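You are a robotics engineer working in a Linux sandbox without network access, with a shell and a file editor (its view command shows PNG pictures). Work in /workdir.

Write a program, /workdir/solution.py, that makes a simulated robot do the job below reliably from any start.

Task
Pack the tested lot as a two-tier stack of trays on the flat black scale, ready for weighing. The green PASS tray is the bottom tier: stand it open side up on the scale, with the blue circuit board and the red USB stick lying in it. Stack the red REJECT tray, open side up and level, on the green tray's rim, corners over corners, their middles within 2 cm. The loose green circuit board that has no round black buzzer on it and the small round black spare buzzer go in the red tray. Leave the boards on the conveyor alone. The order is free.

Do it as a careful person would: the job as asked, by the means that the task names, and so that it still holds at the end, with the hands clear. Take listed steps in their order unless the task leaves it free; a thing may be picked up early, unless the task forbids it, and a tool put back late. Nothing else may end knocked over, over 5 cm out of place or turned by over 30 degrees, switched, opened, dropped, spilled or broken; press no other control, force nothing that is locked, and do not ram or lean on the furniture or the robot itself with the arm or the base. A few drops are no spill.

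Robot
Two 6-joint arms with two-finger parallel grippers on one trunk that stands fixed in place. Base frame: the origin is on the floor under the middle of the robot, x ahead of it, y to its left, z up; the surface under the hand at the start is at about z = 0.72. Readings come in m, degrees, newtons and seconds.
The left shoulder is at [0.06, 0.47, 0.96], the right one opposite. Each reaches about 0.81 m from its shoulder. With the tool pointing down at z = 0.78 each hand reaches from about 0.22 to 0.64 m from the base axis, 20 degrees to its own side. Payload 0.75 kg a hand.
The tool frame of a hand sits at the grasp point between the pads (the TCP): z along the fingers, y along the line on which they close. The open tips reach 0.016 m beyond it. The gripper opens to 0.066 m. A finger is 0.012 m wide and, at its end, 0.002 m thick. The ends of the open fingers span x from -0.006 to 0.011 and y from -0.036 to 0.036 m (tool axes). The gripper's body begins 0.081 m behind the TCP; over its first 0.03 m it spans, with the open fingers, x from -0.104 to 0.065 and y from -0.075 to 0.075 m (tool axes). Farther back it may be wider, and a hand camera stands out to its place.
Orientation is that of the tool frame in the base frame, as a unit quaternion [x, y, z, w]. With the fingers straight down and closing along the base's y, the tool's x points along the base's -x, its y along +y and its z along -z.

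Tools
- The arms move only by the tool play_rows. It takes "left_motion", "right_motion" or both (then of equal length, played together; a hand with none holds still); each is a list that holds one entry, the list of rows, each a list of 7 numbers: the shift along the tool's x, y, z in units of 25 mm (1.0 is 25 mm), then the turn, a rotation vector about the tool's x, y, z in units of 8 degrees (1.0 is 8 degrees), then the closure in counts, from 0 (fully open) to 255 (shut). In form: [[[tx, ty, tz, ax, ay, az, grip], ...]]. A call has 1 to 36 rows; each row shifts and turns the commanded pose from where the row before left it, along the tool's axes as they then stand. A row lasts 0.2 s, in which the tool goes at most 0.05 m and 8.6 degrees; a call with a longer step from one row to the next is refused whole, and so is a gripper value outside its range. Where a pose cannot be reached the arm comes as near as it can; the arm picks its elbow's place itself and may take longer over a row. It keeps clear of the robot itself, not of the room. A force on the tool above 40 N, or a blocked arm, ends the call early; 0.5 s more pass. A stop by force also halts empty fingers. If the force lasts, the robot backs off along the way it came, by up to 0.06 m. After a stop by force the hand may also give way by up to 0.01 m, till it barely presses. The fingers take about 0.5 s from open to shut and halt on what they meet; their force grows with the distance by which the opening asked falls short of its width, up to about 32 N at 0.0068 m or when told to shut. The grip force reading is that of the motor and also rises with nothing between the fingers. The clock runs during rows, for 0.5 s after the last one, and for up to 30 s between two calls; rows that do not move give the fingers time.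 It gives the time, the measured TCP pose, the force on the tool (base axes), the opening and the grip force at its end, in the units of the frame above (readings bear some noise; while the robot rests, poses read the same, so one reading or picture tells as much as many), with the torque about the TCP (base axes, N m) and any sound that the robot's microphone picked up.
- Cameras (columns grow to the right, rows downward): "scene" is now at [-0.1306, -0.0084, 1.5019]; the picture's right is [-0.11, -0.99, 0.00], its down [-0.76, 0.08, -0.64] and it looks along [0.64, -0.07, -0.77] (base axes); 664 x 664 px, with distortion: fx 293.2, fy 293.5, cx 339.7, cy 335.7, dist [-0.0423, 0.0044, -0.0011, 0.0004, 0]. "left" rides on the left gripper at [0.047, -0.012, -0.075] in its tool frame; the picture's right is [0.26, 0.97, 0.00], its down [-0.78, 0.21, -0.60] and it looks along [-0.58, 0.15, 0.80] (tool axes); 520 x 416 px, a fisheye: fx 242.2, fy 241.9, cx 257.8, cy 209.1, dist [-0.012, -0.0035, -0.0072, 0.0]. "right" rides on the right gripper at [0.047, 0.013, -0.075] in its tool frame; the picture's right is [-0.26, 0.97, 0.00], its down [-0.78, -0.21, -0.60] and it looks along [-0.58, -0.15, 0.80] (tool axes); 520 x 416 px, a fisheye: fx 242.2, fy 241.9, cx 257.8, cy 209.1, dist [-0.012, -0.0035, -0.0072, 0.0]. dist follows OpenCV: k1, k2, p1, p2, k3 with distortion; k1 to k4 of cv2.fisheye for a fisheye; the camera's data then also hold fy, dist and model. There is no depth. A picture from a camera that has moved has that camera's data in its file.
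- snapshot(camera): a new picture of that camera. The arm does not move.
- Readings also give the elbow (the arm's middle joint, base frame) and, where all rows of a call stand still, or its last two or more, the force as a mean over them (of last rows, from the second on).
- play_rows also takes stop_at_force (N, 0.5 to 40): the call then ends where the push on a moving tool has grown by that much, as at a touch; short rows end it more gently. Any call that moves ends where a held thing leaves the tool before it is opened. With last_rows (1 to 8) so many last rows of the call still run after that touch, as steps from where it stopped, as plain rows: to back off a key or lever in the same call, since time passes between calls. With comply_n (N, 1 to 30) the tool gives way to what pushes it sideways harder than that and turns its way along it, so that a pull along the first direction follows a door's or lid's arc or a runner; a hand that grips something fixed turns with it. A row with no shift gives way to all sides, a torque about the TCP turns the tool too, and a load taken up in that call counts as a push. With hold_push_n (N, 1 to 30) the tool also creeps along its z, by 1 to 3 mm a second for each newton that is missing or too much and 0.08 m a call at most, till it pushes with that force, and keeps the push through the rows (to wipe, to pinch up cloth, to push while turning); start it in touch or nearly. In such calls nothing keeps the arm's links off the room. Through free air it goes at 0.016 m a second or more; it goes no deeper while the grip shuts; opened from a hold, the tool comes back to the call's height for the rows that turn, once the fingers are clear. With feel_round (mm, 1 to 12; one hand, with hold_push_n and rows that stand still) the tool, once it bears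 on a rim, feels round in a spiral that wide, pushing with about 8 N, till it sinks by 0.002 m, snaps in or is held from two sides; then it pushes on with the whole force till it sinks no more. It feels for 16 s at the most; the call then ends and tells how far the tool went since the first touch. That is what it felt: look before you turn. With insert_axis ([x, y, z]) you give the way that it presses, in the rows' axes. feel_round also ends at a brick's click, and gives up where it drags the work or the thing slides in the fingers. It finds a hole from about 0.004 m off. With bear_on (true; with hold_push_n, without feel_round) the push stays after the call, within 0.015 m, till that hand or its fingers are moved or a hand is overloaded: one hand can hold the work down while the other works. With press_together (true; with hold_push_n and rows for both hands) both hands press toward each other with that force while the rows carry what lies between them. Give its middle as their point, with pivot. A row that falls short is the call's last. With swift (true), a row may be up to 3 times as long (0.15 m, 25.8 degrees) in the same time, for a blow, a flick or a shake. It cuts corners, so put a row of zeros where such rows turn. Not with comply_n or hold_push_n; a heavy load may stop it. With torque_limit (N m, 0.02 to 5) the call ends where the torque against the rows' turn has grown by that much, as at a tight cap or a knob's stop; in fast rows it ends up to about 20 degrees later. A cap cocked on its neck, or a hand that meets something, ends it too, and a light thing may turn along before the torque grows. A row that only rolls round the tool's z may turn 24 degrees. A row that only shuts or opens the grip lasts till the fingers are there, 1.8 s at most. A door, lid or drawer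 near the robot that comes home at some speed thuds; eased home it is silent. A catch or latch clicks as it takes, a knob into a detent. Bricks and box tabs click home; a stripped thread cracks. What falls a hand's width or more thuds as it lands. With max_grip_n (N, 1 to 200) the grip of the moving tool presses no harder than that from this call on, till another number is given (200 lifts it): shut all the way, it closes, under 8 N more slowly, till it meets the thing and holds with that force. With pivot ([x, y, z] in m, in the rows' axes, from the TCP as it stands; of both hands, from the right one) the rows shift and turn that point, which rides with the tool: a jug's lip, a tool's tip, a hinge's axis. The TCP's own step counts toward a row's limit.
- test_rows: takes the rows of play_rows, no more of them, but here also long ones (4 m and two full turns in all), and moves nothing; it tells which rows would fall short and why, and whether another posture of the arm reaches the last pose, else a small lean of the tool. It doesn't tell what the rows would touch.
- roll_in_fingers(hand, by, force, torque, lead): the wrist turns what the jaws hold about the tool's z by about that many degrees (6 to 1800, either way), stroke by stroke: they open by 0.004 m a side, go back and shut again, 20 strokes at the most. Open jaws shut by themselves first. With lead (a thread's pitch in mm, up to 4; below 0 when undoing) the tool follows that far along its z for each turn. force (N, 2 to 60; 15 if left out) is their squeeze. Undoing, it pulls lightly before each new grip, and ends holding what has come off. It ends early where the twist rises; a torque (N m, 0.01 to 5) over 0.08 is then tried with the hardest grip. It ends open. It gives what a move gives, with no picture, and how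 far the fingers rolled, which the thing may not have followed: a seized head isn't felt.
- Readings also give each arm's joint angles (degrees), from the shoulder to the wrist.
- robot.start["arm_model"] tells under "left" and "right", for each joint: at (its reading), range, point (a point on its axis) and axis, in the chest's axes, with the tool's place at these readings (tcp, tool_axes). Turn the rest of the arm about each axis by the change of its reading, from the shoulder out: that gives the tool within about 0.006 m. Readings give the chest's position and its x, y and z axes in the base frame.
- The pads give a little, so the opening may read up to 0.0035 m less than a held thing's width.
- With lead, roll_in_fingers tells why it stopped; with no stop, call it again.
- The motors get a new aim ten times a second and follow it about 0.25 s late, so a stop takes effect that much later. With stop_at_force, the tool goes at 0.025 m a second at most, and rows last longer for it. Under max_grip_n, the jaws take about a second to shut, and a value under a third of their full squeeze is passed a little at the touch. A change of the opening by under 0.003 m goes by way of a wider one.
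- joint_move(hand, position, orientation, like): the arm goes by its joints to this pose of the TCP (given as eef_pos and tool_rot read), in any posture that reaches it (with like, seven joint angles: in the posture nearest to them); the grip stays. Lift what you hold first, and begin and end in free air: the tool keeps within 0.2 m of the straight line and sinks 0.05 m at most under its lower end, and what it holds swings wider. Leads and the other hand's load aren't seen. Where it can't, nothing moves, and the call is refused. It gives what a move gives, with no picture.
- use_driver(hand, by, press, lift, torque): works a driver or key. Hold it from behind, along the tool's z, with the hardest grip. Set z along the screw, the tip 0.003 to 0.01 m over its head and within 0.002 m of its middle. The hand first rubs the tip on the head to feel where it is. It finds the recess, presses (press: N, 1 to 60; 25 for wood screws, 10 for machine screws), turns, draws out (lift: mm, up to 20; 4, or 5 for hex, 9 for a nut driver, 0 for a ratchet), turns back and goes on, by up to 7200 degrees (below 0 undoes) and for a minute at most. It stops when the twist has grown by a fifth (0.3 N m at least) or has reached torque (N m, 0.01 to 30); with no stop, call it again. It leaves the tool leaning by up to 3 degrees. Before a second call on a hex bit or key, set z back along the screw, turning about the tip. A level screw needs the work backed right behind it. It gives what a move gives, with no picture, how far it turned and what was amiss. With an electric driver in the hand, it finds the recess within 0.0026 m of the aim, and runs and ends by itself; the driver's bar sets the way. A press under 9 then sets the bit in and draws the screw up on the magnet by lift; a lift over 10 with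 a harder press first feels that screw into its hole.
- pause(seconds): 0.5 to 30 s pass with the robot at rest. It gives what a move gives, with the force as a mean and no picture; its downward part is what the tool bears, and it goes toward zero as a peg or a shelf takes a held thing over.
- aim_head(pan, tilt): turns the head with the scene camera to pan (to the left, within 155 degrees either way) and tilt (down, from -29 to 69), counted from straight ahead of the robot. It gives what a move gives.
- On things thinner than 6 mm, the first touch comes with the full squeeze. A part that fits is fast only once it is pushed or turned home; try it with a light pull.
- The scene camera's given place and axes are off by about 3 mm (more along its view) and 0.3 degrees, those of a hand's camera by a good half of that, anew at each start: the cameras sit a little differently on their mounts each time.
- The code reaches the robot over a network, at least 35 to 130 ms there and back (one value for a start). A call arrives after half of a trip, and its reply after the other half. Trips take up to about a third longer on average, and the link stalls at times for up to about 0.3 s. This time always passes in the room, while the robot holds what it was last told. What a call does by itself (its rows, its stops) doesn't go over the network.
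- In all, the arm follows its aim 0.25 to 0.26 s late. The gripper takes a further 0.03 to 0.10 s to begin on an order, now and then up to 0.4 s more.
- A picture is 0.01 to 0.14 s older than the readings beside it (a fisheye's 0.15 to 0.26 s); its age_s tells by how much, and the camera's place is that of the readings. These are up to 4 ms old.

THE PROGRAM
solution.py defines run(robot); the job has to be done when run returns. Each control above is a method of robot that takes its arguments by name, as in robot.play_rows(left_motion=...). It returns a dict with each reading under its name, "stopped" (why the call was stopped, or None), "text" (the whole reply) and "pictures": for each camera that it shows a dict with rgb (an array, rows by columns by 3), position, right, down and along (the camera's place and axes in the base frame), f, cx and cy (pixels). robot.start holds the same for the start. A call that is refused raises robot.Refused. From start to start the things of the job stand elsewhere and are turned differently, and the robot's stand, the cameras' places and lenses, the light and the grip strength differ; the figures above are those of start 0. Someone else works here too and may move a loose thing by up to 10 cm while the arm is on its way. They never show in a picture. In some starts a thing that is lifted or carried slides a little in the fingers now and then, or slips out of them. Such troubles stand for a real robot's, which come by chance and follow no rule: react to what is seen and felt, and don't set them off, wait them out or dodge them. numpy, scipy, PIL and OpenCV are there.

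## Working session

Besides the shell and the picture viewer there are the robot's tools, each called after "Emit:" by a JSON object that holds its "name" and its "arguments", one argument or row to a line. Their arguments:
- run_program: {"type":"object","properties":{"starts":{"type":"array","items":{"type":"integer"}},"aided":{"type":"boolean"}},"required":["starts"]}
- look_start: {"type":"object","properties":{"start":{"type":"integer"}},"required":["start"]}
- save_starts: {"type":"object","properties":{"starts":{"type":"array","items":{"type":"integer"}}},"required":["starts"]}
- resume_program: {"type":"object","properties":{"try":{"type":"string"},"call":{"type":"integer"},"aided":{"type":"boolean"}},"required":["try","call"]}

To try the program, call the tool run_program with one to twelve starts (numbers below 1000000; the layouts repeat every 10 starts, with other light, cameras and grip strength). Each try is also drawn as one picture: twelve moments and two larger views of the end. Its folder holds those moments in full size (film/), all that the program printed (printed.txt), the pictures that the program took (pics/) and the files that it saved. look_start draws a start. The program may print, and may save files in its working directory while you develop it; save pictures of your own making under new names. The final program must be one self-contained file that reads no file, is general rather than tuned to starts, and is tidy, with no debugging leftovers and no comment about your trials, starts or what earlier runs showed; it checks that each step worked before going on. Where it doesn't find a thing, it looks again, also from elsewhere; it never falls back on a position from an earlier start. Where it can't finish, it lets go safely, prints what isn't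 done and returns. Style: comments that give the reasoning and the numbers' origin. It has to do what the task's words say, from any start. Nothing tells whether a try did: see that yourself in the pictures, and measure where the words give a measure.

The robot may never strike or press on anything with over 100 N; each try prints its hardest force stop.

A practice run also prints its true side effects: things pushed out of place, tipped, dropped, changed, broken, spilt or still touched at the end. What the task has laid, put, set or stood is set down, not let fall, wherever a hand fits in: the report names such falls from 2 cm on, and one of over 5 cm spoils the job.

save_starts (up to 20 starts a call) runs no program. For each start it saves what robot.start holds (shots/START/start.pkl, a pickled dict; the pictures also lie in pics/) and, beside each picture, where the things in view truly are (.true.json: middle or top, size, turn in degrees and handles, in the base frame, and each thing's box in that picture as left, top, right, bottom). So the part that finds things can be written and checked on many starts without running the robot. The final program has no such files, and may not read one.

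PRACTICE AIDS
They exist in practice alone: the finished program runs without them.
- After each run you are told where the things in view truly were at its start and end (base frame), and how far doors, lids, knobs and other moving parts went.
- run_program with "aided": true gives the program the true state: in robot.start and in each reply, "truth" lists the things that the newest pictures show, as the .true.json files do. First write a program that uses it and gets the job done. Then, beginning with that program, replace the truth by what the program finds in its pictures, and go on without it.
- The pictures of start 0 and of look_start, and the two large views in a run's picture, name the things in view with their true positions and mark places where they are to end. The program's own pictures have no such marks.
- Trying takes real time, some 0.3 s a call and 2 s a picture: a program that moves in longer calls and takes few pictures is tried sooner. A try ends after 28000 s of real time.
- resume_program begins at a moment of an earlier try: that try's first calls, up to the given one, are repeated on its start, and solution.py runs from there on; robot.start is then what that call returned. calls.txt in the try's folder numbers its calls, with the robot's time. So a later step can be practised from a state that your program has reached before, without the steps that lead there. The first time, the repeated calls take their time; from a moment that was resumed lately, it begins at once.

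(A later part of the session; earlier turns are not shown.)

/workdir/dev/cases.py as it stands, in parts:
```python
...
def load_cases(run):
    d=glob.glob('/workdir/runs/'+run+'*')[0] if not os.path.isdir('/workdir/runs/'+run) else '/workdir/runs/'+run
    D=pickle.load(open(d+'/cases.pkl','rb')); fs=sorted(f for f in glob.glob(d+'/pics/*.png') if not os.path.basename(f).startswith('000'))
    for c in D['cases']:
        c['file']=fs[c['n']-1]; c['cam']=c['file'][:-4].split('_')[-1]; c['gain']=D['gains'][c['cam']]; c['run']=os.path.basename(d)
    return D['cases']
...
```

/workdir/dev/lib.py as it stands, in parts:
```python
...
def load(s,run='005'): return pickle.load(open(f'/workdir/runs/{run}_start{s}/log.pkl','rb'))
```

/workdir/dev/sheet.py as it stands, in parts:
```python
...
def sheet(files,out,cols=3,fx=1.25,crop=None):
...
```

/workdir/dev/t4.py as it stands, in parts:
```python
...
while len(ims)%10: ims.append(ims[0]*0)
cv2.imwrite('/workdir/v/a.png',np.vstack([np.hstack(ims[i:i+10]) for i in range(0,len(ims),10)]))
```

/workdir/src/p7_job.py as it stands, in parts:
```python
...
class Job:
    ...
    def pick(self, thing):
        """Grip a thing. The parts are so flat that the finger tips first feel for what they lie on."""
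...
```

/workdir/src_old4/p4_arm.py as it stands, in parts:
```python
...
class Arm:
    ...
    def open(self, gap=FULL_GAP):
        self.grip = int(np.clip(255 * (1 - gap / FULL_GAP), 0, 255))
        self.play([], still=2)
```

```bash
cd /workdir && cat dev/sheet.py; ls runs/039_start20310; ls runs/039_start20310/pics | head -100 | tr '\n' ' '; head -30 runs/039_start20310/calls.txt | cut -c1-160; cat runs/039_*/printed.txt
```

```text
import sys,cv2,numpy as np,glob,os
def sheet(files,out,cols=3,fx=1.25,crop=None):
    ims=[]
    for f in files:
        im=cv2.imread(f)
        if crop: im=im[crop[1]:crop[3],crop[0]:crop[2]]
        elif im.shape[0]!=416: im=cv2.resize(im[150:566,72:592],(520,416))
        im=cv2.resize(im,None,fx=fx,fy=fx,interpolation=cv2.INTER_CUBIC)
        cv2.putText(im,os.path.basename(f)[:-4],(5,18),0,0.6,(0,255,255),2)
        ims.append(im)
    while len(ims)%cols: ims.append(ims[0]*0)
    cv2.imwrite(out,np.vstack([np.hstack(ims[i:i+cols]) for i in range(0,len(ims),cols)]))
if __name__=='__main__':
    d=sys.argv[1]; cols=int(sys.argv[2]); fx=float(sys.argv[3])
    fs=[sorted(glob.glob(f'{d}/pics/{int(n):03d}_*.png'))[0] for n in sys.argv[4:]]
    sheet(fs,'v/a.png',cols,fx)
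calls.txt
film
film.png
pics
printed.txt
solution.py
000_left.json 000_left.png 000_right.json 000_right.png 000_scene.json 000_scene.png 007_scene.json 007_scene.png 011_left.json 011_left.png 016_left.json 016_left.png 024_left.json 024_left.png 041_scene.json 041_scene.png 044_right.json 044_right.png 047_right.json 047_right.png 050_right.json 050_right.png 066_right.json 066_right.png 085_right.json 085_right.png 088_scene.json 088_scene.png 091_left.json 091_left.png 096_left.json 096_left.png 098_left.json 098_left.png 112_left.json 112_left.png 131_left.json 131_left.png 133_scene.json 133_scene.png 137_right.json 137_right.png 142_right.json 142_right.png 149_left.json 149_left.png 153_left.json 153_left.png 155_left.json 155_left.png 157_left.json 157_left.png 167_left.json 167_left.png 170_left.json 170_left.png 173_left.json 173_left.png 175_left.json 175_left.png 185_left.json 185_left.png 192_left.json 192_left.png 194_scene.json 194_scene.png 196_right.json 196_right.png 199_right.json 199_right.png 201_right.json 201_right.png 206_right.json 206_right.png 210_right.json 210_right.png 212_right.json 212_right.png 223_right.json 223_right.png 226_right.json 226_right.png 244_right.json 244_right.png 247_scene.json 247_scene.png 249_left.json 249_left.png 252_left.json 252_left.png 254_left.json 254_left.png 269_left.json 269_left.png 284_left.json 284_left.png 287_scene.json 287_scene.png 1 1.4 s aim_head
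2 2.3 s joint_move
3 3.2 s joint_move
4 7.0 s play_rows
5 9.6 s play_rows
6 9.7 s snapshot
7 24.1 s play_rows
8 25.3 s play_rows
9 25.4 s snapshot
10 27.7 s play_rows
11 29.5 s play_rows
12 31.2 s play_rows
13 31.2 s snapshot
14 32.9 s play_rows
15 34.1 s play_rows
16 36.1 s play_rows
17 37.3 s play_rows
18 41.9 s play_rows
19 42.0 s snapshot
20 43.3 s play_rows
21 44.5 s play_rows
22 45.9 s play_rows
23 47.1 s play_rows
24 48.3 s play_rows
25 49.5 s play_rows
26 50.7 s play_rows
27 51.9 s play_rows
28 53.0 s play_rows
29 54.2 s play_rows
30 56.4 s play_rows
Trying again, as the USB stick is not where it was seen.
Trying again, as a move was stopped in row 10 (right hand): the held thing left the tool; the commanded pose is now the measured one.
```

View /workdir/runs/039_start20532/film.png

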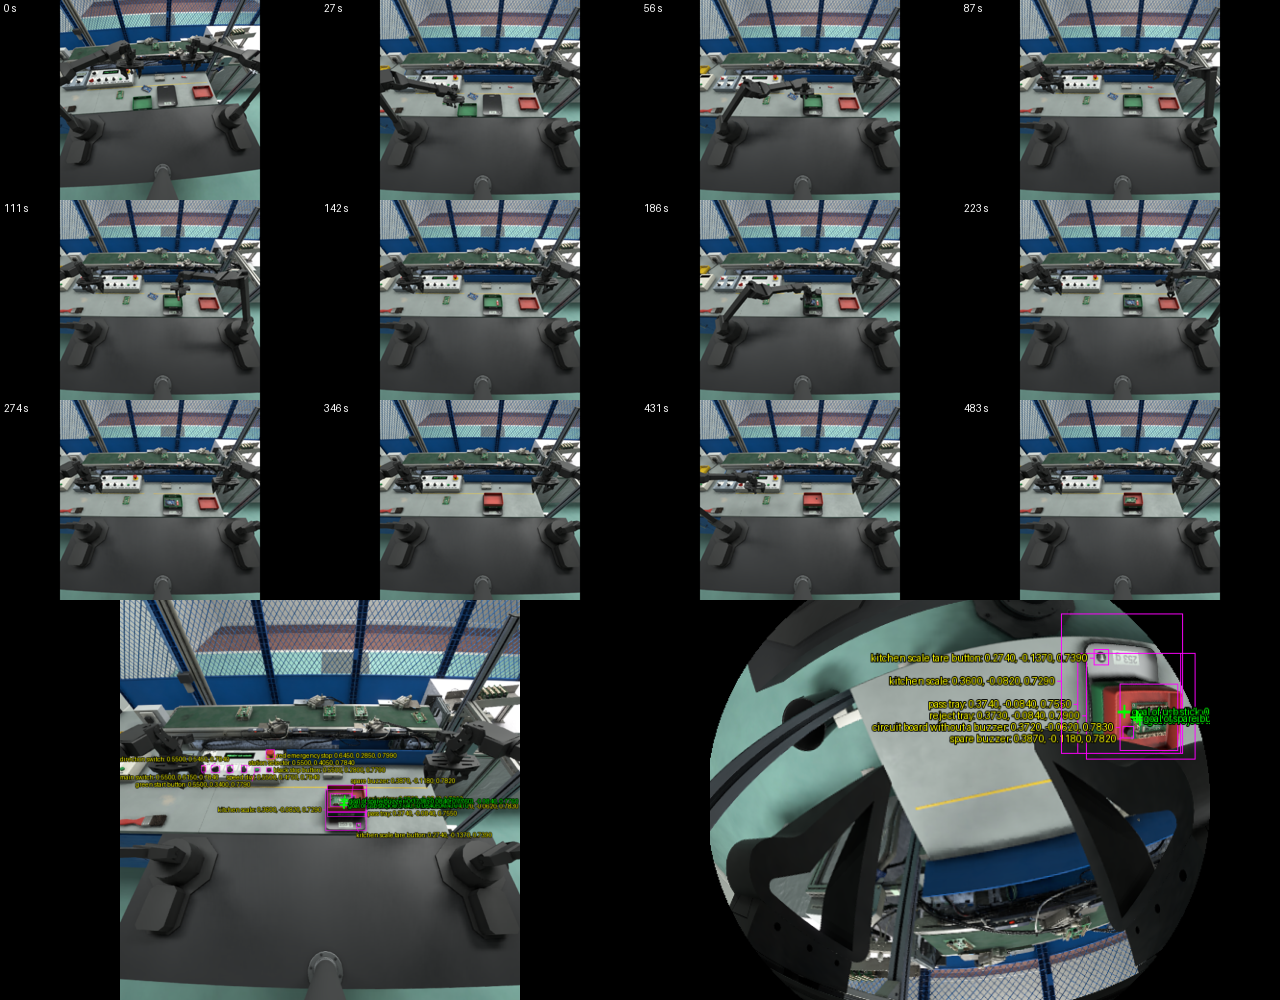

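```bash
cd /workdir && cat > dev/proof.py <<'E'
# last look into the green tray before it is covered, and the last look into the red one
import sys,glob,json,cv2,numpy as np,os
from lib import View,white_balance
rows=[]
for d in sorted(glob.glob('/workdir/runs/%s_*'%sys.argv[1])):
    fs=[f for f in sorted(glob.glob(d+'/pics/*.png')) if 'scene' not in f and not os.path.basename(f).startswith('000')]
    def cam(f):
        j=json.load(open(f[:-4]+'.json')); return j.get('camera',j)
    last=fs[-1]; pick=None
    for f in fs:
        im=cv2.imread(f).astype(int); b,g,r=np.moveaxis(im,-1,0)
        green=((g-r>15)&(g-b>10)).astype(np.uint8); green=cv2.morphologyEx(green,cv2.MORPH_OPEN,np.ones((3,3),np.uint8))
        n,lab,st,_=cv2.connectedComponentsWithStats(green)
        if n<2: continue
        k=1+st[1:,4].argmax()
        if st[k,4]<5000: continue
        hull=cv2.fillConvexPoly(np.zeros(green.shape,np.uint8),cv2.convexHull(np.argwhere(lab==k)[:,::-1].astype(np.int32)),1)>0
        blue=((b-(r+g)/2>18)&hull).sum(); red=((r-np.maximum(g,b)>25)&hull).sum()
        if blue>500 and red<2500: pick=(f,st[k])
    out=[]
    for f in (pick[0] if pick else fs[0],last):
        im=cv2.imread(f); im=im[0:330,70:450]; im=cv2.resize(im,None,fx=.85,fy=.85,interpolation=cv2.INTER_AREA)
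        cv2.putText(im,d.split('start')[1]+' '+os.path.basename(f)[:-4],(4,14),0,.5,(0,255,255),1); out.append(im)
    rows.append(np.hstack(out))
while len(rows)%2: rows.append(rows[0]*0)
cv2.imwrite('/workdir/v/a.png',np.vstack([np.hstack(rows[i:i+2]) for i in range(0,len(rows),2)]))
E
cd dev && python3 proof.py 039
```

```text
(no output)
```

View /workdir/v/a.png

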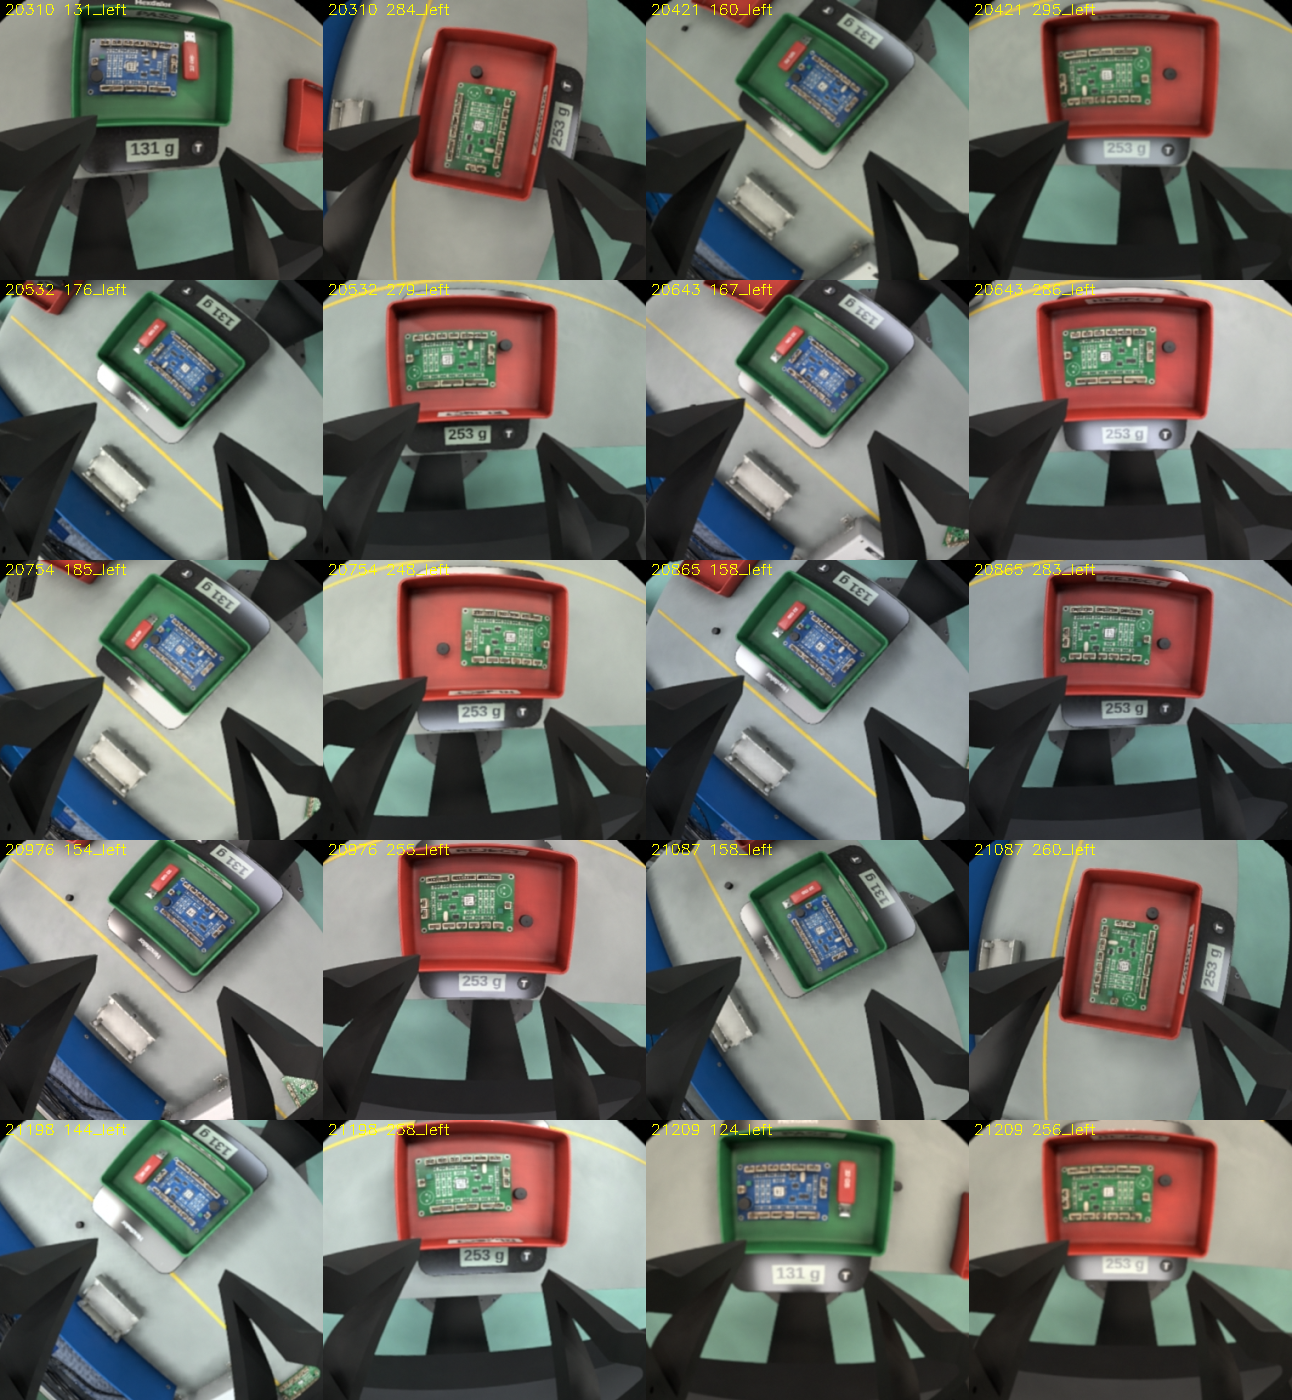

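```bash
cd /workdir && ls runs/039_start20421/pics/*.png | xargs -n1 basename | tr '\n' ' '; python3 - <<'E'
import cv2,numpy as np,glob,os
fs=sorted(glob.glob('runs/039_start20421/pics/*.png'))[3:15]
import sys; sys.path.insert(0,'dev')
from sheet import sheet
sheet(fs,'v/a.png',4,0.7)
E
```

```text
000_left.png 000_right.png 000_scene.png 007_scene.png 011_left.png 016_left.png 024_left.png 042_scene.png 045_right.png 049_right.png 051_right.png 056_right.png 060_scene.png 063_right.png 068_right.png 071_right.png 086_right.png 100_right.png 103_scene.png 106_left.png 111_left.png 113_left.png 125_left.png 141_left.png 144_scene.png 147_right.png 153_right.png 160_left.png 162_left.png 164_left.png 166_left.png 177_left.png 180_left.png 183_left.png 185_left.png 194_left.png 199_left.png 202_scene.png 205_right.png 208_right.png 210_right.png 221_right.png 232_right.png 236_right.png 249_right.png 252_scene.png 254_left.png 258_left.png 263_left.png 265_left.png 278_left.png 295_left.png 297_scene.png 
```

View /workdir/v/a.png

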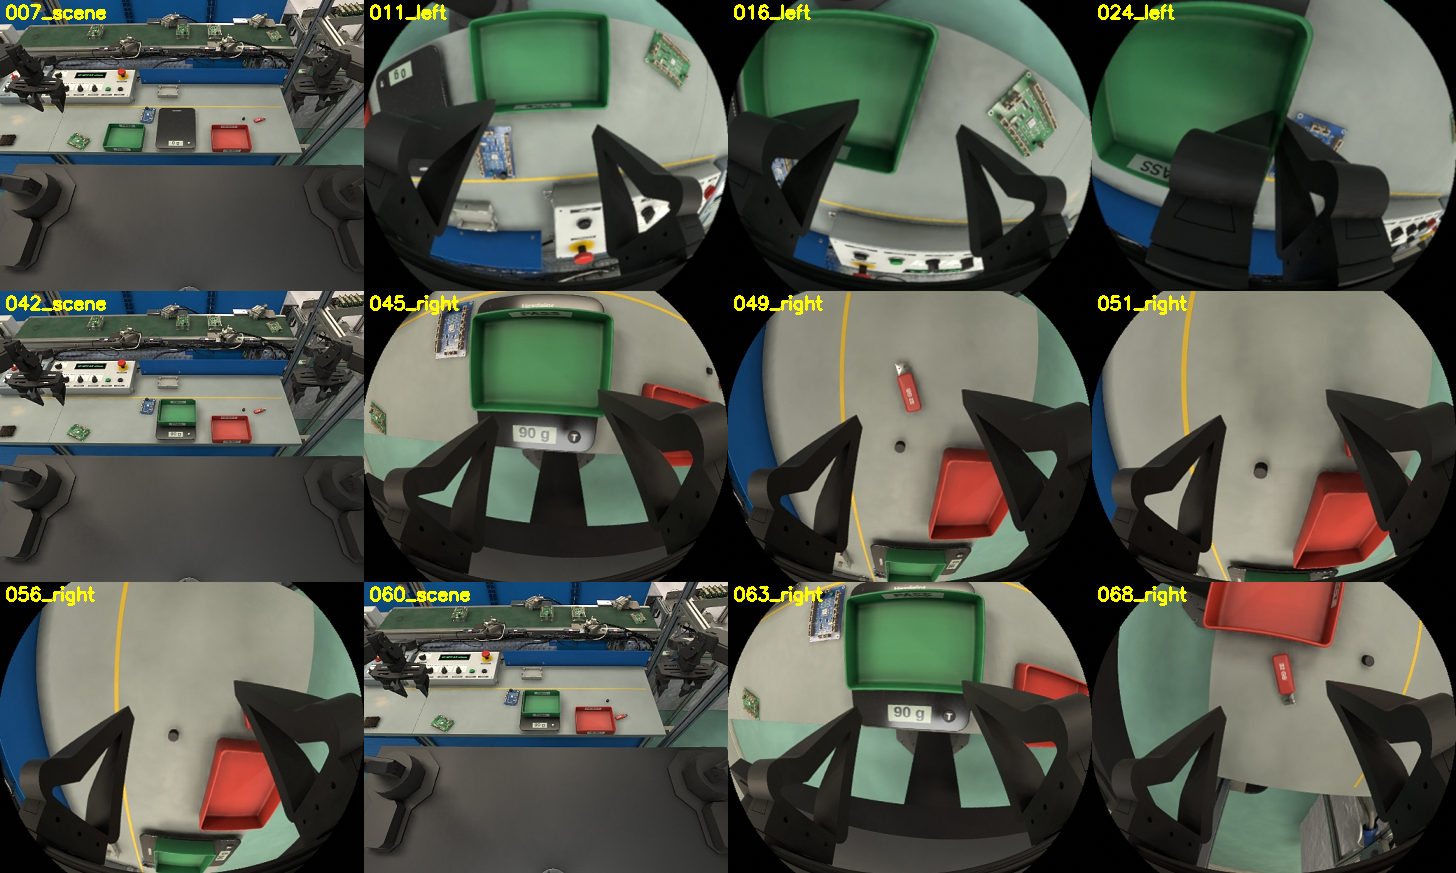

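Emit:
{"name": "run_program", "arguments": {
  "starts": [31400,31511,31622,31733,31844,31955,32066,32177,32288,32399,32506,32619]
}}

```text
start 31400: the program ran to its end; ended at 455 s after 258 calls; force stops 0; side effects: none; picture: runs/040_start31400/film.png
truly, at the start (base frame, m): pass tray middle [0.38, 0.102, 0.737], turned -90.0 degrees; kitchen scale pan top [0.428, -0.098, 0.738], turned -90.0 degrees; circuit board middle [0.546, 0.141, 0.727], turned -89.0 degrees; pass tray top [0.38, 0.102, 0.723], turned -90.0 degrees; usb stick middle [0.474, -0.226, 0.724], turned 5.0 degrees; reject tray middle [0.378, -0.402, 0.737], turned -90.0 degrees; circuit board without a buzzer middle [0.337, 0.368, 0.726], turned -82.0 degrees; reject tray top [0.378, -0.402, 0.723], turned -90.0 degrees; kitchen scale tare button middle [0.324, -0.153, 0.739], slid to -0.0 (shut 0.0, open 0.002); kitchen scale middle [0.41, -0.098, 0.729], turned -90.0 degrees; black stop button middle [0.6, 0.33, 0.779], slid to -0.0 (shut 0.0, open 0.005); number five board carrier middle [0.63, -0.048, 0.733], turned 0.0 degrees; green start button middle [0.6, 0.39, 0.779], slid to -0.0 (shut 0.0, open 0.005)
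truly, at the end (base frame, m): pass tray middle [0.423, -0.094, 0.755], turned -88.0 degrees; kitchen scale pan top [0.428, -0.098, 0.738], turned -90.0 degrees; pass tray top [0.423, -0.094, 0.741], turned -88.0 degrees; reject tray middle [0.422, -0.095, 0.79], turned 92.0 degrees; circuit board without a buzzer middle [0.419, -0.078, 0.783], turned 2.0 degrees; reject tray top [0.422, -0.095, 0.776], turned 92.0 degrees; spare buzzer middle [0.433, -0.136, 0.782], turned -38.0 degrees; kitchen scale tare button middle [0.324, -0.153, 0.739], slid to -0.0 (shut 0.0, open 0.002); station selector middle [0.6, 0.455, 0.784], turned to 60.0 degrees (shut 0.0, open 120.0); green start button middle [0.6, 0.39, 0.779], slid to -0.0 (shut 0.0, open 0.005); speed dial middle [0.6, 0.525, 0.784], turned to 60.0 degrees (shut 0.0, open 120.0); black stop button middle [0.6, 0.33, 0.779], slid to -0.0 (shut 0.0, open 0.005); direction switch middle [0.6, 0.595, 0.784], turned to 90.0 degrees (shut 0.0, open 90.0); kitchen scale middle [0.41, -0.098, 0.729], turned -90.0 degrees; red emergency stop middle [0.695, 0.335, 0.799], slid to 0.0 (shut 0.0, open 0.008)
truly, parts that move: kitchen scale tare button slides from 0 (shut) to 2 (open) mm: -0 at the start, -0 to -0 on the way, -0 at the end; black stop button slides from 0 (shut) to 5 (open) mm: -0 at the start, -0 to -0 on the way, -0 at the end; green start button slides from 0 (shut) to 5 (open) mm: -0 at the start, -0 to -0 on the way, -0 at the end; station selector turns from 0 (shut) to 120 (open) degrees: 60 at the start, 60 to 60 on the way, 60 at the end; speed dial turns from 0 (shut) to 120 (open) degrees: 60 at the start, 60 to 60 on the way, 60 at the end; direction switch turns from 0 (shut) to 90 (open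) degrees: 90 at the start, 90 to 90 on the way, 90 at the end; main switch turns from 0 (shut) to 90 (open) degrees: 90 at the start, 90 to 90 on the way, 90 at the end; red emergency stop slides from 0 (shut) to 8 (open) mm: 0 at the start, 0 to 0 on the way, 0 at the end

start 31511: the program ran to its end; ended at 447 s after 230 calls; force stops 0; side effects: none; picture: runs/040_start31511/film.png
truly, at the start (base frame, m): pass tray middle [0.354, 0.275, 0.737], turned -91.0 degrees; kitchen scale pan top [0.428, 0.056, 0.738], turned -90.0 degrees; circuit board middle [0.486, 0.192, 0.727], turned 86.0 degrees; pass tray top [0.354, 0.275, 0.723], turned -91.0 degrees; usb stick middle [0.46, -0.325, 0.724], turned -70.0 degrees; reject tray middle [0.35, -0.175, 0.737], turned -90.0 degrees; circuit board without a buzzer middle [0.341, 0.479, 0.726], turned 156.0 degrees; reject tray top [0.35, -0.175, 0.723], turned -90.0 degrees; spare buzzer middle [0.465, -0.251, 0.725], turned -47.0 degrees; kitchen scale tare button middle [0.324, 0.001, 0.739], slid to -0.0 (shut 0.0, open 0.002); kitchen scale middle [0.41, 0.056, 0.729], turned -90.0 degrees; black stop button middle [0.6, 0.33, 0.779], slid to -0.0 (shut 0.0, open 0.005); green start button middle [0.6, 0.39, 0.779], slid to -0.0 (shut 0.0, open 0.005); station selector middle [0.6, 0.455, 0.784], turned to 60.0 degrees (shut 0.0, open 120.0); red emergency stop middle [0.695, 0.335, 0.799], slid to 0.0 (shut 0.0, open 0.008); speed dial middle [0.6, 0.525, 0.784], turned to 60.0 degrees (shut 0.0, open 120.0)
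truly, at the end (base frame, m): pass tray middle [0.426, 0.049, 0.755], turned -91.0 degrees; kitchen scale pan top [0.428, 0.056, 0.738], turned -90.0 degrees; pass tray top [0.426, 0.049, 0.741], turned -91.0 degrees; usb stick middle [0.417, 0.009, 0.746], turned 0.0 degrees; reject tray middle [0.424, 0.05, 0.79], turned -91.0 degrees; circuit board without a buzzer middle [0.426, 0.063, 0.783], turned 178.0 degrees; reject tray top [0.424, 0.05, 0.776], turned -91.0 degrees; spare buzzer middle [0.414, 0.009, 0.782], turned -18.0 degrees; station selector middle [0.6, 0.455, 0.784], turned to 60.0 degrees (shut 0.0, open 120.0); green start button middle [0.6, 0.39, 0.779], slid to -0.0 (shut 0.0, open 0.005); speed dial middle [0.6, 0.525, 0.784], turned to 60.0 degrees (shut 0.0, open 120.0); black stop button middle [0.6, 0.33, 0.779], slid to -0.0 (shut 0.0, open 0.005); direction switch middle [0.6, 0.595, 0.784], turned to 90.0 degrees (shut 0.0, open 90.0)
truly, parts that move: kitchen scale tare button slides from 0 (shut) to 2 (open) mm: -0 at the start, -0 to -0 on the way, -0 at the end; black stop button slides from 0 (shut) to 5 (open) mm: -0 at the start, -0 to -0 on the way, -0 at the end; green start button slides from 0 (shut) to 5 (open) mm: -0 at the start, -0 to -0 on the way, -0 at the end; station selector turns from 0 (shut) to 120 (open) degrees: 60 at the start, 60 to 60 on the way, 60 at the end; red emergency stop slides from 0 (shut) to 8 (open) mm: 0 at the start, 0 to 0 on the way, 0 at the end; speed dial turns from 0 (shut) to 120 (open) degrees: 60 at the start, 60 to 60 on the way, 60 at the end; direction switch turns from 0 (shut) to 90 (open) degrees: 90 at the start, 90 to 90 on the way, 90 at the end; main switch turns from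 0 (shut) to 90 (open) degrees: 90 at the start, 90 to 90 on the way, 90 at the end

start 31622: the program ran to its end; ended at 414 s after 223 calls; force stops 0; side effects: none; picture: runs/040_start31622/film.png
truly, at the start (base frame, m): pass tray middle [0.294, 0.134, 0.737], turned -89.0 degrees; kitchen scale pan top [0.378, -0.082, 0.738], turned -90.0 degrees; circuit board middle [0.457, 0.101, 0.727], turned 148.0 degrees; pass tray top [0.294, 0.134, 0.723], turned -89.0 degrees; usb stick middle [0.575, -0.283, 0.724], turned -105.0 degrees; reject tray middle [0.365, -0.406, 0.737], turned -90.0 degrees; circuit board without a buzzer middle [0.407, 0.346, 0.726], turned -90.0 degrees; reject tray top [0.365, -0.406, 0.723], turned -90.0 degrees; spare buzzer middle [0.565, -0.17, 0.725], turned -38.0 degrees; kitchen scale tare button middle [0.274, -0.137, 0.739], slid to -0.0 (shut 0.0, open 0.002); kitchen scale middle [0.36, -0.082, 0.729], turned -90.0 degrees; black stop button middle [0.55, 0.28, 0.779], slid to -0.0 (shut 0.0, open 0.005); number five board carrier middle [0.58, -0.032, 0.733], turned 0.0 degrees; green start button middle [0.55, 0.34, 0.779], slid to -0.0 (shut 0.0, open 0.005); right switch lead middle [0.724, -0.283, 0.853]; right cylinder cable middle [0.732, -0.241, 0.851]
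truly, at the end (base frame, m): pass tray middle [0.375, -0.086, 0.755], turned -90.0 degrees; kitchen scale pan top [0.378, -0.082, 0.738], turned -90.0 degrees; pass tray top [0.375, -0.086, 0.741], turned -90.0 degrees; reject tray middle [0.374, -0.088, 0.79], turned 90.0 degrees; circuit board without a buzzer middle [0.375, -0.07, 0.783], turned 179.0 degrees; reject tray top [0.374, -0.088, 0.776], turned 90.0 degrees; spare buzzer middle [0.386, -0.129, 0.782], turned -68.0 degrees; speed dial middle [0.55, 0.475, 0.784], turned to 60.0 degrees (shut 0.0, open 120.0); station selector middle [0.55, 0.405, 0.784], turned to 60.0 degrees (shut 0.0, open 120.0); kitchen scale tare button middle [0.274, -0.137, 0.739], slid to -0.0 (shut 0.0, open 0.002); direction switch middle [0.55, 0.545, 0.784], turned to 90.0 degrees (shut 0.0, open 90.0); green start button middle [0.55, 0.34, 0.779], slid to -0.0 (shut 0.0, open 0.005); black stop button middle [0.55, 0.28, 0.779], slid to -0.0 (shut 0.0, open 0.005); kitchen scale middle [0.36, -0.082, 0.729], turned -90.0 degrees; red emergency stop middle [0.645, 0.285, 0.799], slid to 0.0 (shut 0.0, open 0.008); blue spot switch middle [0.645, 0.615, 0.784], turned to 90.0 degrees (shut 0.0, open 90.0)
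truly, parts that move: kitchen scale tare button slides from 0 (shut) to 2 (open) mm: -0 at the start, -0 to -0 on the way, -0 at the end; black stop button slides from 0 (shut) to 5 (open) mm: -0 at the start, -0 to -0 on the way, -0 at the end; green start button slides from 0 (shut) to 5 (open) mm: -0 at the start, -0 to -0 on the way, -0 at the end; station selector turns from 0 (shut) to 120 (open) degrees: 60 at the start, 60 to 60 on the way, 60 at the end; speed dial turns from 0 (shut) to 120 (open) degrees: 60 at the start, 60 to 60 on the way, 60 at the end; direction switch turns from 0 (shut) to 90 (open) degrees: 90 at the start, 90 to 90 on the way, 90 at the end; main switch turns from 0 (shut) to 90 (open) degrees: 90 at the start, 90 to 90 on the way, 90 at the end; red emergency stop slides from 0 (shut) to 8 (open) mm: 0 at the start, 0 to 0 on the way, 0 at the end

start 31733: the program ran to its end; ended at 404 s after 220 calls; force stops 0; side effects: none; picture: runs/040_start31733/film.png
truly, at the start (base frame, m): pass tray middle [0.294, 0.219, 0.737], turned 76.0 degrees; kitchen scale pan top [0.378, 0.023, 0.738], turned -90.0 degrees; circuit board middle [0.45, 0.228, 0.727], turned 155.0 degrees; pass tray top [0.294, 0.219, 0.723], turned 76.0 degrees; usb stick middle [0.375, -0.301, 0.724], turned 65.0 degrees; reject tray middle [0.3, -0.158, 0.737], turned -90.0 degrees; circuit board without a buzzer middle [0.392, 0.421, 0.726], turned -134.0 degrees; reject tray top [0.3, -0.158, 0.723], turned -90.0 degrees; spare buzzer middle [0.562, -0.117, 0.725], turned 48.0 degrees; kitchen scale tare button middle [0.274, -0.032, 0.739], slid to -0.0 (shut 0.0, open 0.002); black stop button middle [0.55, 0.28,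 0.779], slid to -0.0 (shut 0.0, open 0.005); kitchen scale middle [0.36, 0.023, 0.729], turned -90.0 degrees; green start button middle [0.55, 0.34, 0.779], slid to -0.0 (shut 0.0, open 0.005); station selector middle [0.55, 0.405, 0.784], turned to 60.0 degrees (shut 0.0, open 120.0); red emergency stop middle [0.645, 0.285, 0.799], slid to 0.0 (shut 0.0, open 0.008); speed dial middle [0.55, 0.475, 0.784], turned to 60.0 degrees (shut 0.0, open 120.0)
truly, at the end (base frame, m): pass tray middle [0.374, 0.026, 0.755], turned 93.0 degrees; kitchen scale pan top [0.378, 0.023, 0.738], turned -90.0 degrees; pass tray top [0.374, 0.026, 0.741], turned 93.0 degrees; reject tray middle [0.375, 0.025, 0.79], turned -87.0 degrees; circuit board without a buzzer middle [0.369, 0.047, 0.783], turned -177.0 degrees; reject tray top [0.375, 0.025, 0.776], turned -87.0 degrees; spare buzzer middle [0.389, -0.013, 0.782], turned -10.0 degrees; speed dial middle [0.55, 0.475, 0.784], turned to 60.0 degrees (shut 0.0, open 120.0); station selector middle [0.55, 0.405, 0.784], turned to 60.0 degrees (shut 0.0, open 120.0); direction switch middle [0.55, 0.545, 0.784], turned to 90.0 degrees (shut 0.0, open 90.0); green start button middle [0.55, 0.34, 0.779], slid to -0.0 (shut 0.0, open 0.005); black stop button middle [0.55, 0.28, 0.779], slid to -0.0 (shut 0.0, open 0.005); kitchen scale tare button middle [0.274, -0.032, 0.739], slid to -0.0 (shut 0.0, open 0.002); red emergency stop middle [0.645, 0.285, 0.799], slid to 0.0 (shut 0.0, open 0.008); blue spot switch middle [0.645, 0.615, 0.784], turned to 90.0 degrees (shut 0.0, open 90.0); right switch lead middle [0.724, -0.283, 0.853]
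truly, parts that move: kitchen scale tare button slides from 0 (shut) to 2 (open) mm: -0 at the start, -0 to -0 on the way, -0 at the end; black stop button slides from 0 (shut) to 5 (open) mm: -0 at the start, -0 to -0 on the way, -0 at the end; green start button slides from 0 (shut) to 5 (open) mm: -0 at the start, -0 to -0 on the way, -0 at the end; station selector turns from 0 (shut) to 120 (open) degrees: 60 at the start, 60 to 60 on the way, 60 at the end; red emergency stop slides from 0 (shut) to 8 (open) mm: 0 at the start, 0 to 0 on the way, 0 at the end; speed dial turns from 0 (shut) to 120 (open) degrees: 60 at the start, 60 to 60 on the way, 60 at the end; direction switch turns from 0 (shut) to 90 (open) degrees: 90 at the start, 90 to 90 on the way, 90 at the end; main switch turns from 0 (shut) to 90 (open) degrees: 90 at the start, 90 to 90 on the way, 90 at the end

start 31844: the program ran to its end; ended at 493 s after 261 calls; force stops 0; side effects: none; picture: runs/040_start31844/film.png
truly, at the start (base frame, m): pass tray middle [0.38, 0.154, 0.737], turned -90.0 degrees; kitchen scale pan top [0.428, -0.046, 0.738], turned -90.0 degrees; circuit board middle [0.495, 0.171, 0.727], turned 0.0 degrees; pass tray top [0.38, 0.154, 0.723], turned -90.0 degrees; usb stick middle [0.571, -0.342, 0.724], turned 155.0 degrees; reject tray middle [0.36, -0.314, 0.737], turned -90.0 degrees; circuit board without a buzzer middle [0.414, 0.321, 0.726], turned 144.0 degrees; reject tray top [0.36, -0.314, 0.723], turned -90.0 degrees; spare buzzer middle [0.55, -0.109, 0.725], turned -87.0 degrees; black stop button middle [0.6, 0.33, 0.779], slid to -0.0 (shut 0.0, open 0.005); kitchen scale tare button middle [0.324, -0.101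, 0.739], slid to -0.0 (shut 0.0, open 0.002); green start button middle [0.6, 0.39, 0.779], slid to -0.0 (shut 0.0, open 0.005); kitchen scale middle [0.41, -0.046, 0.729], turned -90.0 degrees; red emergency stop middle [0.695, 0.335, 0.799], slid to 0.0 (shut 0.0, open 0.008); station selector middle [0.6, 0.455, 0.784], turned to 60.0 degrees (shut 0.0, open 120.0); left switch lead middle [0.774, 0.267, 0.853]
truly, at the end (base frame, m): pass tray middle [0.418, -0.047, 0.755], turned -91.0 degrees; kitchen scale pan top [0.428, -0.046, 0.738], turned -90.0 degrees; pass tray top [0.418, -0.047, 0.741], turned -91.0 degrees; reject tray middle [0.419, -0.046, 0.79], turned 89.0 degrees; circuit board without a buzzer middle [0.418, -0.065, 0.783], turned -1.0 degrees; reject tray top [0.419, -0.046, 0.776], turned 89.0 degrees; spare buzzer middle [0.408, -0.004, 0.782], turned 1.0 degrees; kitchen scale tare button middle [0.324, -0.101, 0.739], slid to -0.0 (shut 0.0, open 0.002); station selector middle [0.6, 0.455, 0.784], turned to 60.0 degrees (shut 0.0, open 120.0); green start button middle [0.6, 0.39, 0.779], slid to -0.0 (shut 0.0, open 0.005); speed dial middle [0.6, 0.525, 0.784], turned to 60.0 degrees (shut 0.0, open 120.0); black stop button middle [0.6, 0.33, 0.779], slid to -0.0 (shut 0.0, open 0.005); direction switch middle [0.6, 0.595, 0.784], turned to 90.0 degrees (shut 0.0, open 90.0); kitchen scale middle [0.41, -0.046, 0.729], turned -90.0 degrees
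truly, parts that move: black stop button slides from 0 (shut) to 5 (open) mm: -0 at the start, -0 to -0 on the way, -0 at the end; kitchen scale tare button slides from 0 (shut) to 2 (open) mm: -0 at the start, -0 to -0 on the way, -0 at the end; green start button slides from 0 (shut) to 5 (open) mm: -0 at the start, -0 to -0 on the way, -0 at the end; red emergency stop slides from 0 (shut) to 8 (open) mm: 0 at the start, 0 to 0 on the way, 0 at the end; station selector turns from 0 (shut) to 120 (open) degrees: 60 at the start, 60 to 60 on the way, 60 at the end; speed dial turns from 0 (shut) to 120 (open) degrees: 60 at the start, 60 to 60 on the way, 60 at the end; direction switch turns from 0 (shut) to 90 (open) degrees: 90 at the start, 90 to 90 on the way, 90 at the end

start 31955: the program ran to its end; ended at 437 s after 227 calls; force stops 0; side effects: none; picture: runs/040_start31955/film.png
truly, at the start (base frame, m): pass tray middle [0.304, 0.098, 0.737], turned -175.0 degrees; kitchen scale pan top [0.378, -0.09, 0.738], turned -90.0 degrees; circuit board middle [0.526, 0.157, 0.727], turned 90.0 degrees; pass tray top [0.304, 0.098, 0.723], turned -175.0 degrees; usb stick middle [0.496, -0.336, 0.724], turned -40.0 degrees; reject tray middle [0.331, -0.336, 0.737], turned -90.0 degrees; circuit board without a buzzer middle [0.305, 0.235, 0.726], turned -52.0 degrees; reject tray top [0.331, -0.336, 0.723], turned -90.0 degrees; spare buzzer middle [0.45, -0.24, 0.725], turned 177.0 degrees; kitchen scale tare button middle [0.274, -0.145, 0.739], slid to -0.0 (shut 0.0, open 0.002); kitchen scale middle [0.36, -0.09, 0.729], turned -90.0 degrees; black stop button middle [0.55, 0.33, 0.779], slid to -0.0 (shut 0.0, open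 0.005); number five board carrier middle [0.58, -0.04, 0.733], turned 0.0 degrees; green start button middle [0.55, 0.39, 0.779], slid to -0.0 (shut 0.0, open 0.005); right switch lead middle [0.724, -0.233, 0.853]; right cylinder cable middle [0.732, -0.191, 0.851]
truly, at the end (base frame, m): pass tray middle [0.371, -0.09, 0.755], turned 90.0 degrees; kitchen scale pan top [0.378, -0.09, 0.738], turned -90.0 degrees; pass tray top [0.371, -0.09, 0.741], turned 90.0 degrees; reject tray middle [0.368, -0.091, 0.79], turned -91.0 degrees; circuit board without a buzzer middle [0.369, -0.077, 0.783], turned -1.0 degrees; reject tray top [0.368, -0.091, 0.776], turned -91.0 degrees; spare buzzer middle [0.356, -0.132, 0.782], turned -153.0 degrees; station selector middle [0.55, 0.455, 0.784], turned to 60.0 degrees (shut 0.0, open 120.0); green start button middle [0.55, 0.39, 0.779], slid to -0.0 (shut 0.0, open 0.005); speed dial middle [0.55, 0.525, 0.784], turned to 60.0 degrees (shut 0.0, open 120.0); kitchen scale tare button middle [0.274, -0.145, 0.739], slid to -0.0 (shut 0.0, open 0.002); black stop button middle [0.55, 0.33, 0.779], slid to -0.0 (shut 0.0, open 0.005); kitchen scale middle [0.36, -0.09, 0.729], turned -90.0 degrees; main switch middle [0.55, 0.665, 0.784], turned to 90.0 degrees (shut 0.0, open 90.0); red emergency stop middle [0.645, 0.335, 0.799], slid to 0.0 (shut 0.0, open 0.008)
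truly, parts that move: kitchen scale tare button slides from 0 (shut) to 2 (open) mm: -0 at the start, -0 to -0 on the way, -0 at the end; black stop button slides from 0 (shut) to 5 (open) mm: -0 at the start, -0 to -0 on the way, -0 at the end; green start button slides from 0 (shut) to 5 (open) mm: -0 at the start, -0 to -0 on the way, -0 at the end; red emergency stop slides from 0 (shut) to 8 (open) mm: 0 at the start, 0 to 0 on the way, 0 at the end; station selector turns from 0 (shut) to 120 (open) degrees: 60 at the start, 60 to 60 on the way, 60 at the end; speed dial turns from 0 (shut) to 120 (open) degrees: 60 at the start, 60 to 60 on the way, 60 at the end; direction switch turns from 0 (shut) to 90 (open) degrees: 90 at the start, 90 to 90 on the way, 90 at the end; main switch turns from 0 (shut) to 90 (open) degrees: 90 at the start, 90 to 90 on the way, 90 at the end

start 32066: the program ran to its end; ended at 448 s after 238 calls; force stops 0; side effects: none; picture: runs/040_start32066/film.png
truly, at the start (base frame, m): pass tray middle [0.383, 0.231, 0.737], turned 100.0 degrees; kitchen scale pan top [0.428, 0.041, 0.738], turned -90.0 degrees; circuit board middle [0.546, 0.221, 0.727], turned 145.0 degrees; pass tray top [0.383, 0.231, 0.723], turned 100.0 degrees; usb stick middle [0.52, -0.351, 0.724], turned -8.0 degrees; reject tray middle [0.377, -0.272, 0.737], turned -90.0 degrees; circuit board without a buzzer middle [0.473, 0.396, 0.726], turned -7.0 degrees; reject tray top [0.377, -0.272, 0.723], turned -90.0 degrees; spare buzzer middle [0.526, -0.144, 0.725], turned 100.0 degrees; black stop button middle [0.6, 0.33, 0.779], slid to -0.0 (shut 0.0, open 0.005); green start button middle [0.6, 0.39, 0.779],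 slid to -0.0 (shut 0.0, open 0.005); kitchen scale tare button middle [0.324, -0.014, 0.739], slid to -0.0 (shut 0.0, open 0.002); station selector middle [0.6, 0.455, 0.784], turned to 60.0 degrees (shut 0.0, open 120.0); red emergency stop middle [0.695, 0.335, 0.799], slid to 0.0 (shut 0.0, open 0.008); kitchen scale middle [0.41, 0.041, 0.729], turned -90.0 degrees; speed dial middle [0.6, 0.525, 0.784], turned to 60.0 degrees (shut 0.0, open 120.0)
truly, at the end (base frame, m): pass tray middle [0.421, 0.04, 0.755], turned 90.0 degrees; kitchen scale pan top [0.428, 0.041, 0.738], turned -90.0 degrees; pass tray top [0.421, 0.04, 0.741], turned 90.0 degrees; reject tray middle [0.421, 0.041, 0.79], turned -90.0 degrees; circuit board without a buzzer middle [0.424, 0.064, 0.783], turned 0.0 degrees; reject tray top [0.421, 0.041, 0.776], turned -90.0 degrees; spare buzzer middle [0.409, 0.006, 0.782], turned 130.0 degrees; station selector middle [0.6, 0.455, 0.784], turned to 60.0 degrees (shut 0.0, open 120.0); green start button middle [0.6, 0.39, 0.779], slid to -0.0 (shut 0.0, open 0.005); speed dial middle [0.6, 0.525, 0.784], turned to 60.0 degrees (shut 0.0, open 120.0); black stop button middle [0.6, 0.33, 0.779], slid to -0.0 (shut 0.0, open 0.005); direction switch middle [0.6, 0.595, 0.784], turned to 90.0 degrees (shut 0.0, open 90.0); kitchen scale tare button middle [0.324, -0.014, 0.739], slid to -0.0 (shut 0.0, open 0.002)
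truly, parts that move: black stop button slides from 0 (shut) to 5 (open) mm: -0 at the start, -0 to -0 on the way, -0 at the end; green start button slides from 0 (shut) to 5 (open) mm: -0 at the start, -0 to -0 on the way, -0 at the end; kitchen scale tare button slides from 0 (shut) to 2 (open) mm: -0 at the start, -0 to -0 on the way, -0 at the end; station selector turns from 0 (shut) to 120 (open) degrees: 60 at the start, 60 to 60 on the way, 60 at the end; red emergency stop slides from 0 (shut) to 8 (open) mm: 0 at the start, 0 to 0 on the way, 0 at the end; speed dial turns from 0 (shut) to 120 (open) degrees: 60 at the start, 60 to 60 on the way, 60 at the end; direction switch turns from 0 (shut) to 90 (open) degrees: 90 at the start, 90 to 90 on the way, 90 at the end; main switch turns from 0 (shut) to 90 (open) degrees: 90 at the start, 90 to 90 on the way, 90 at the end

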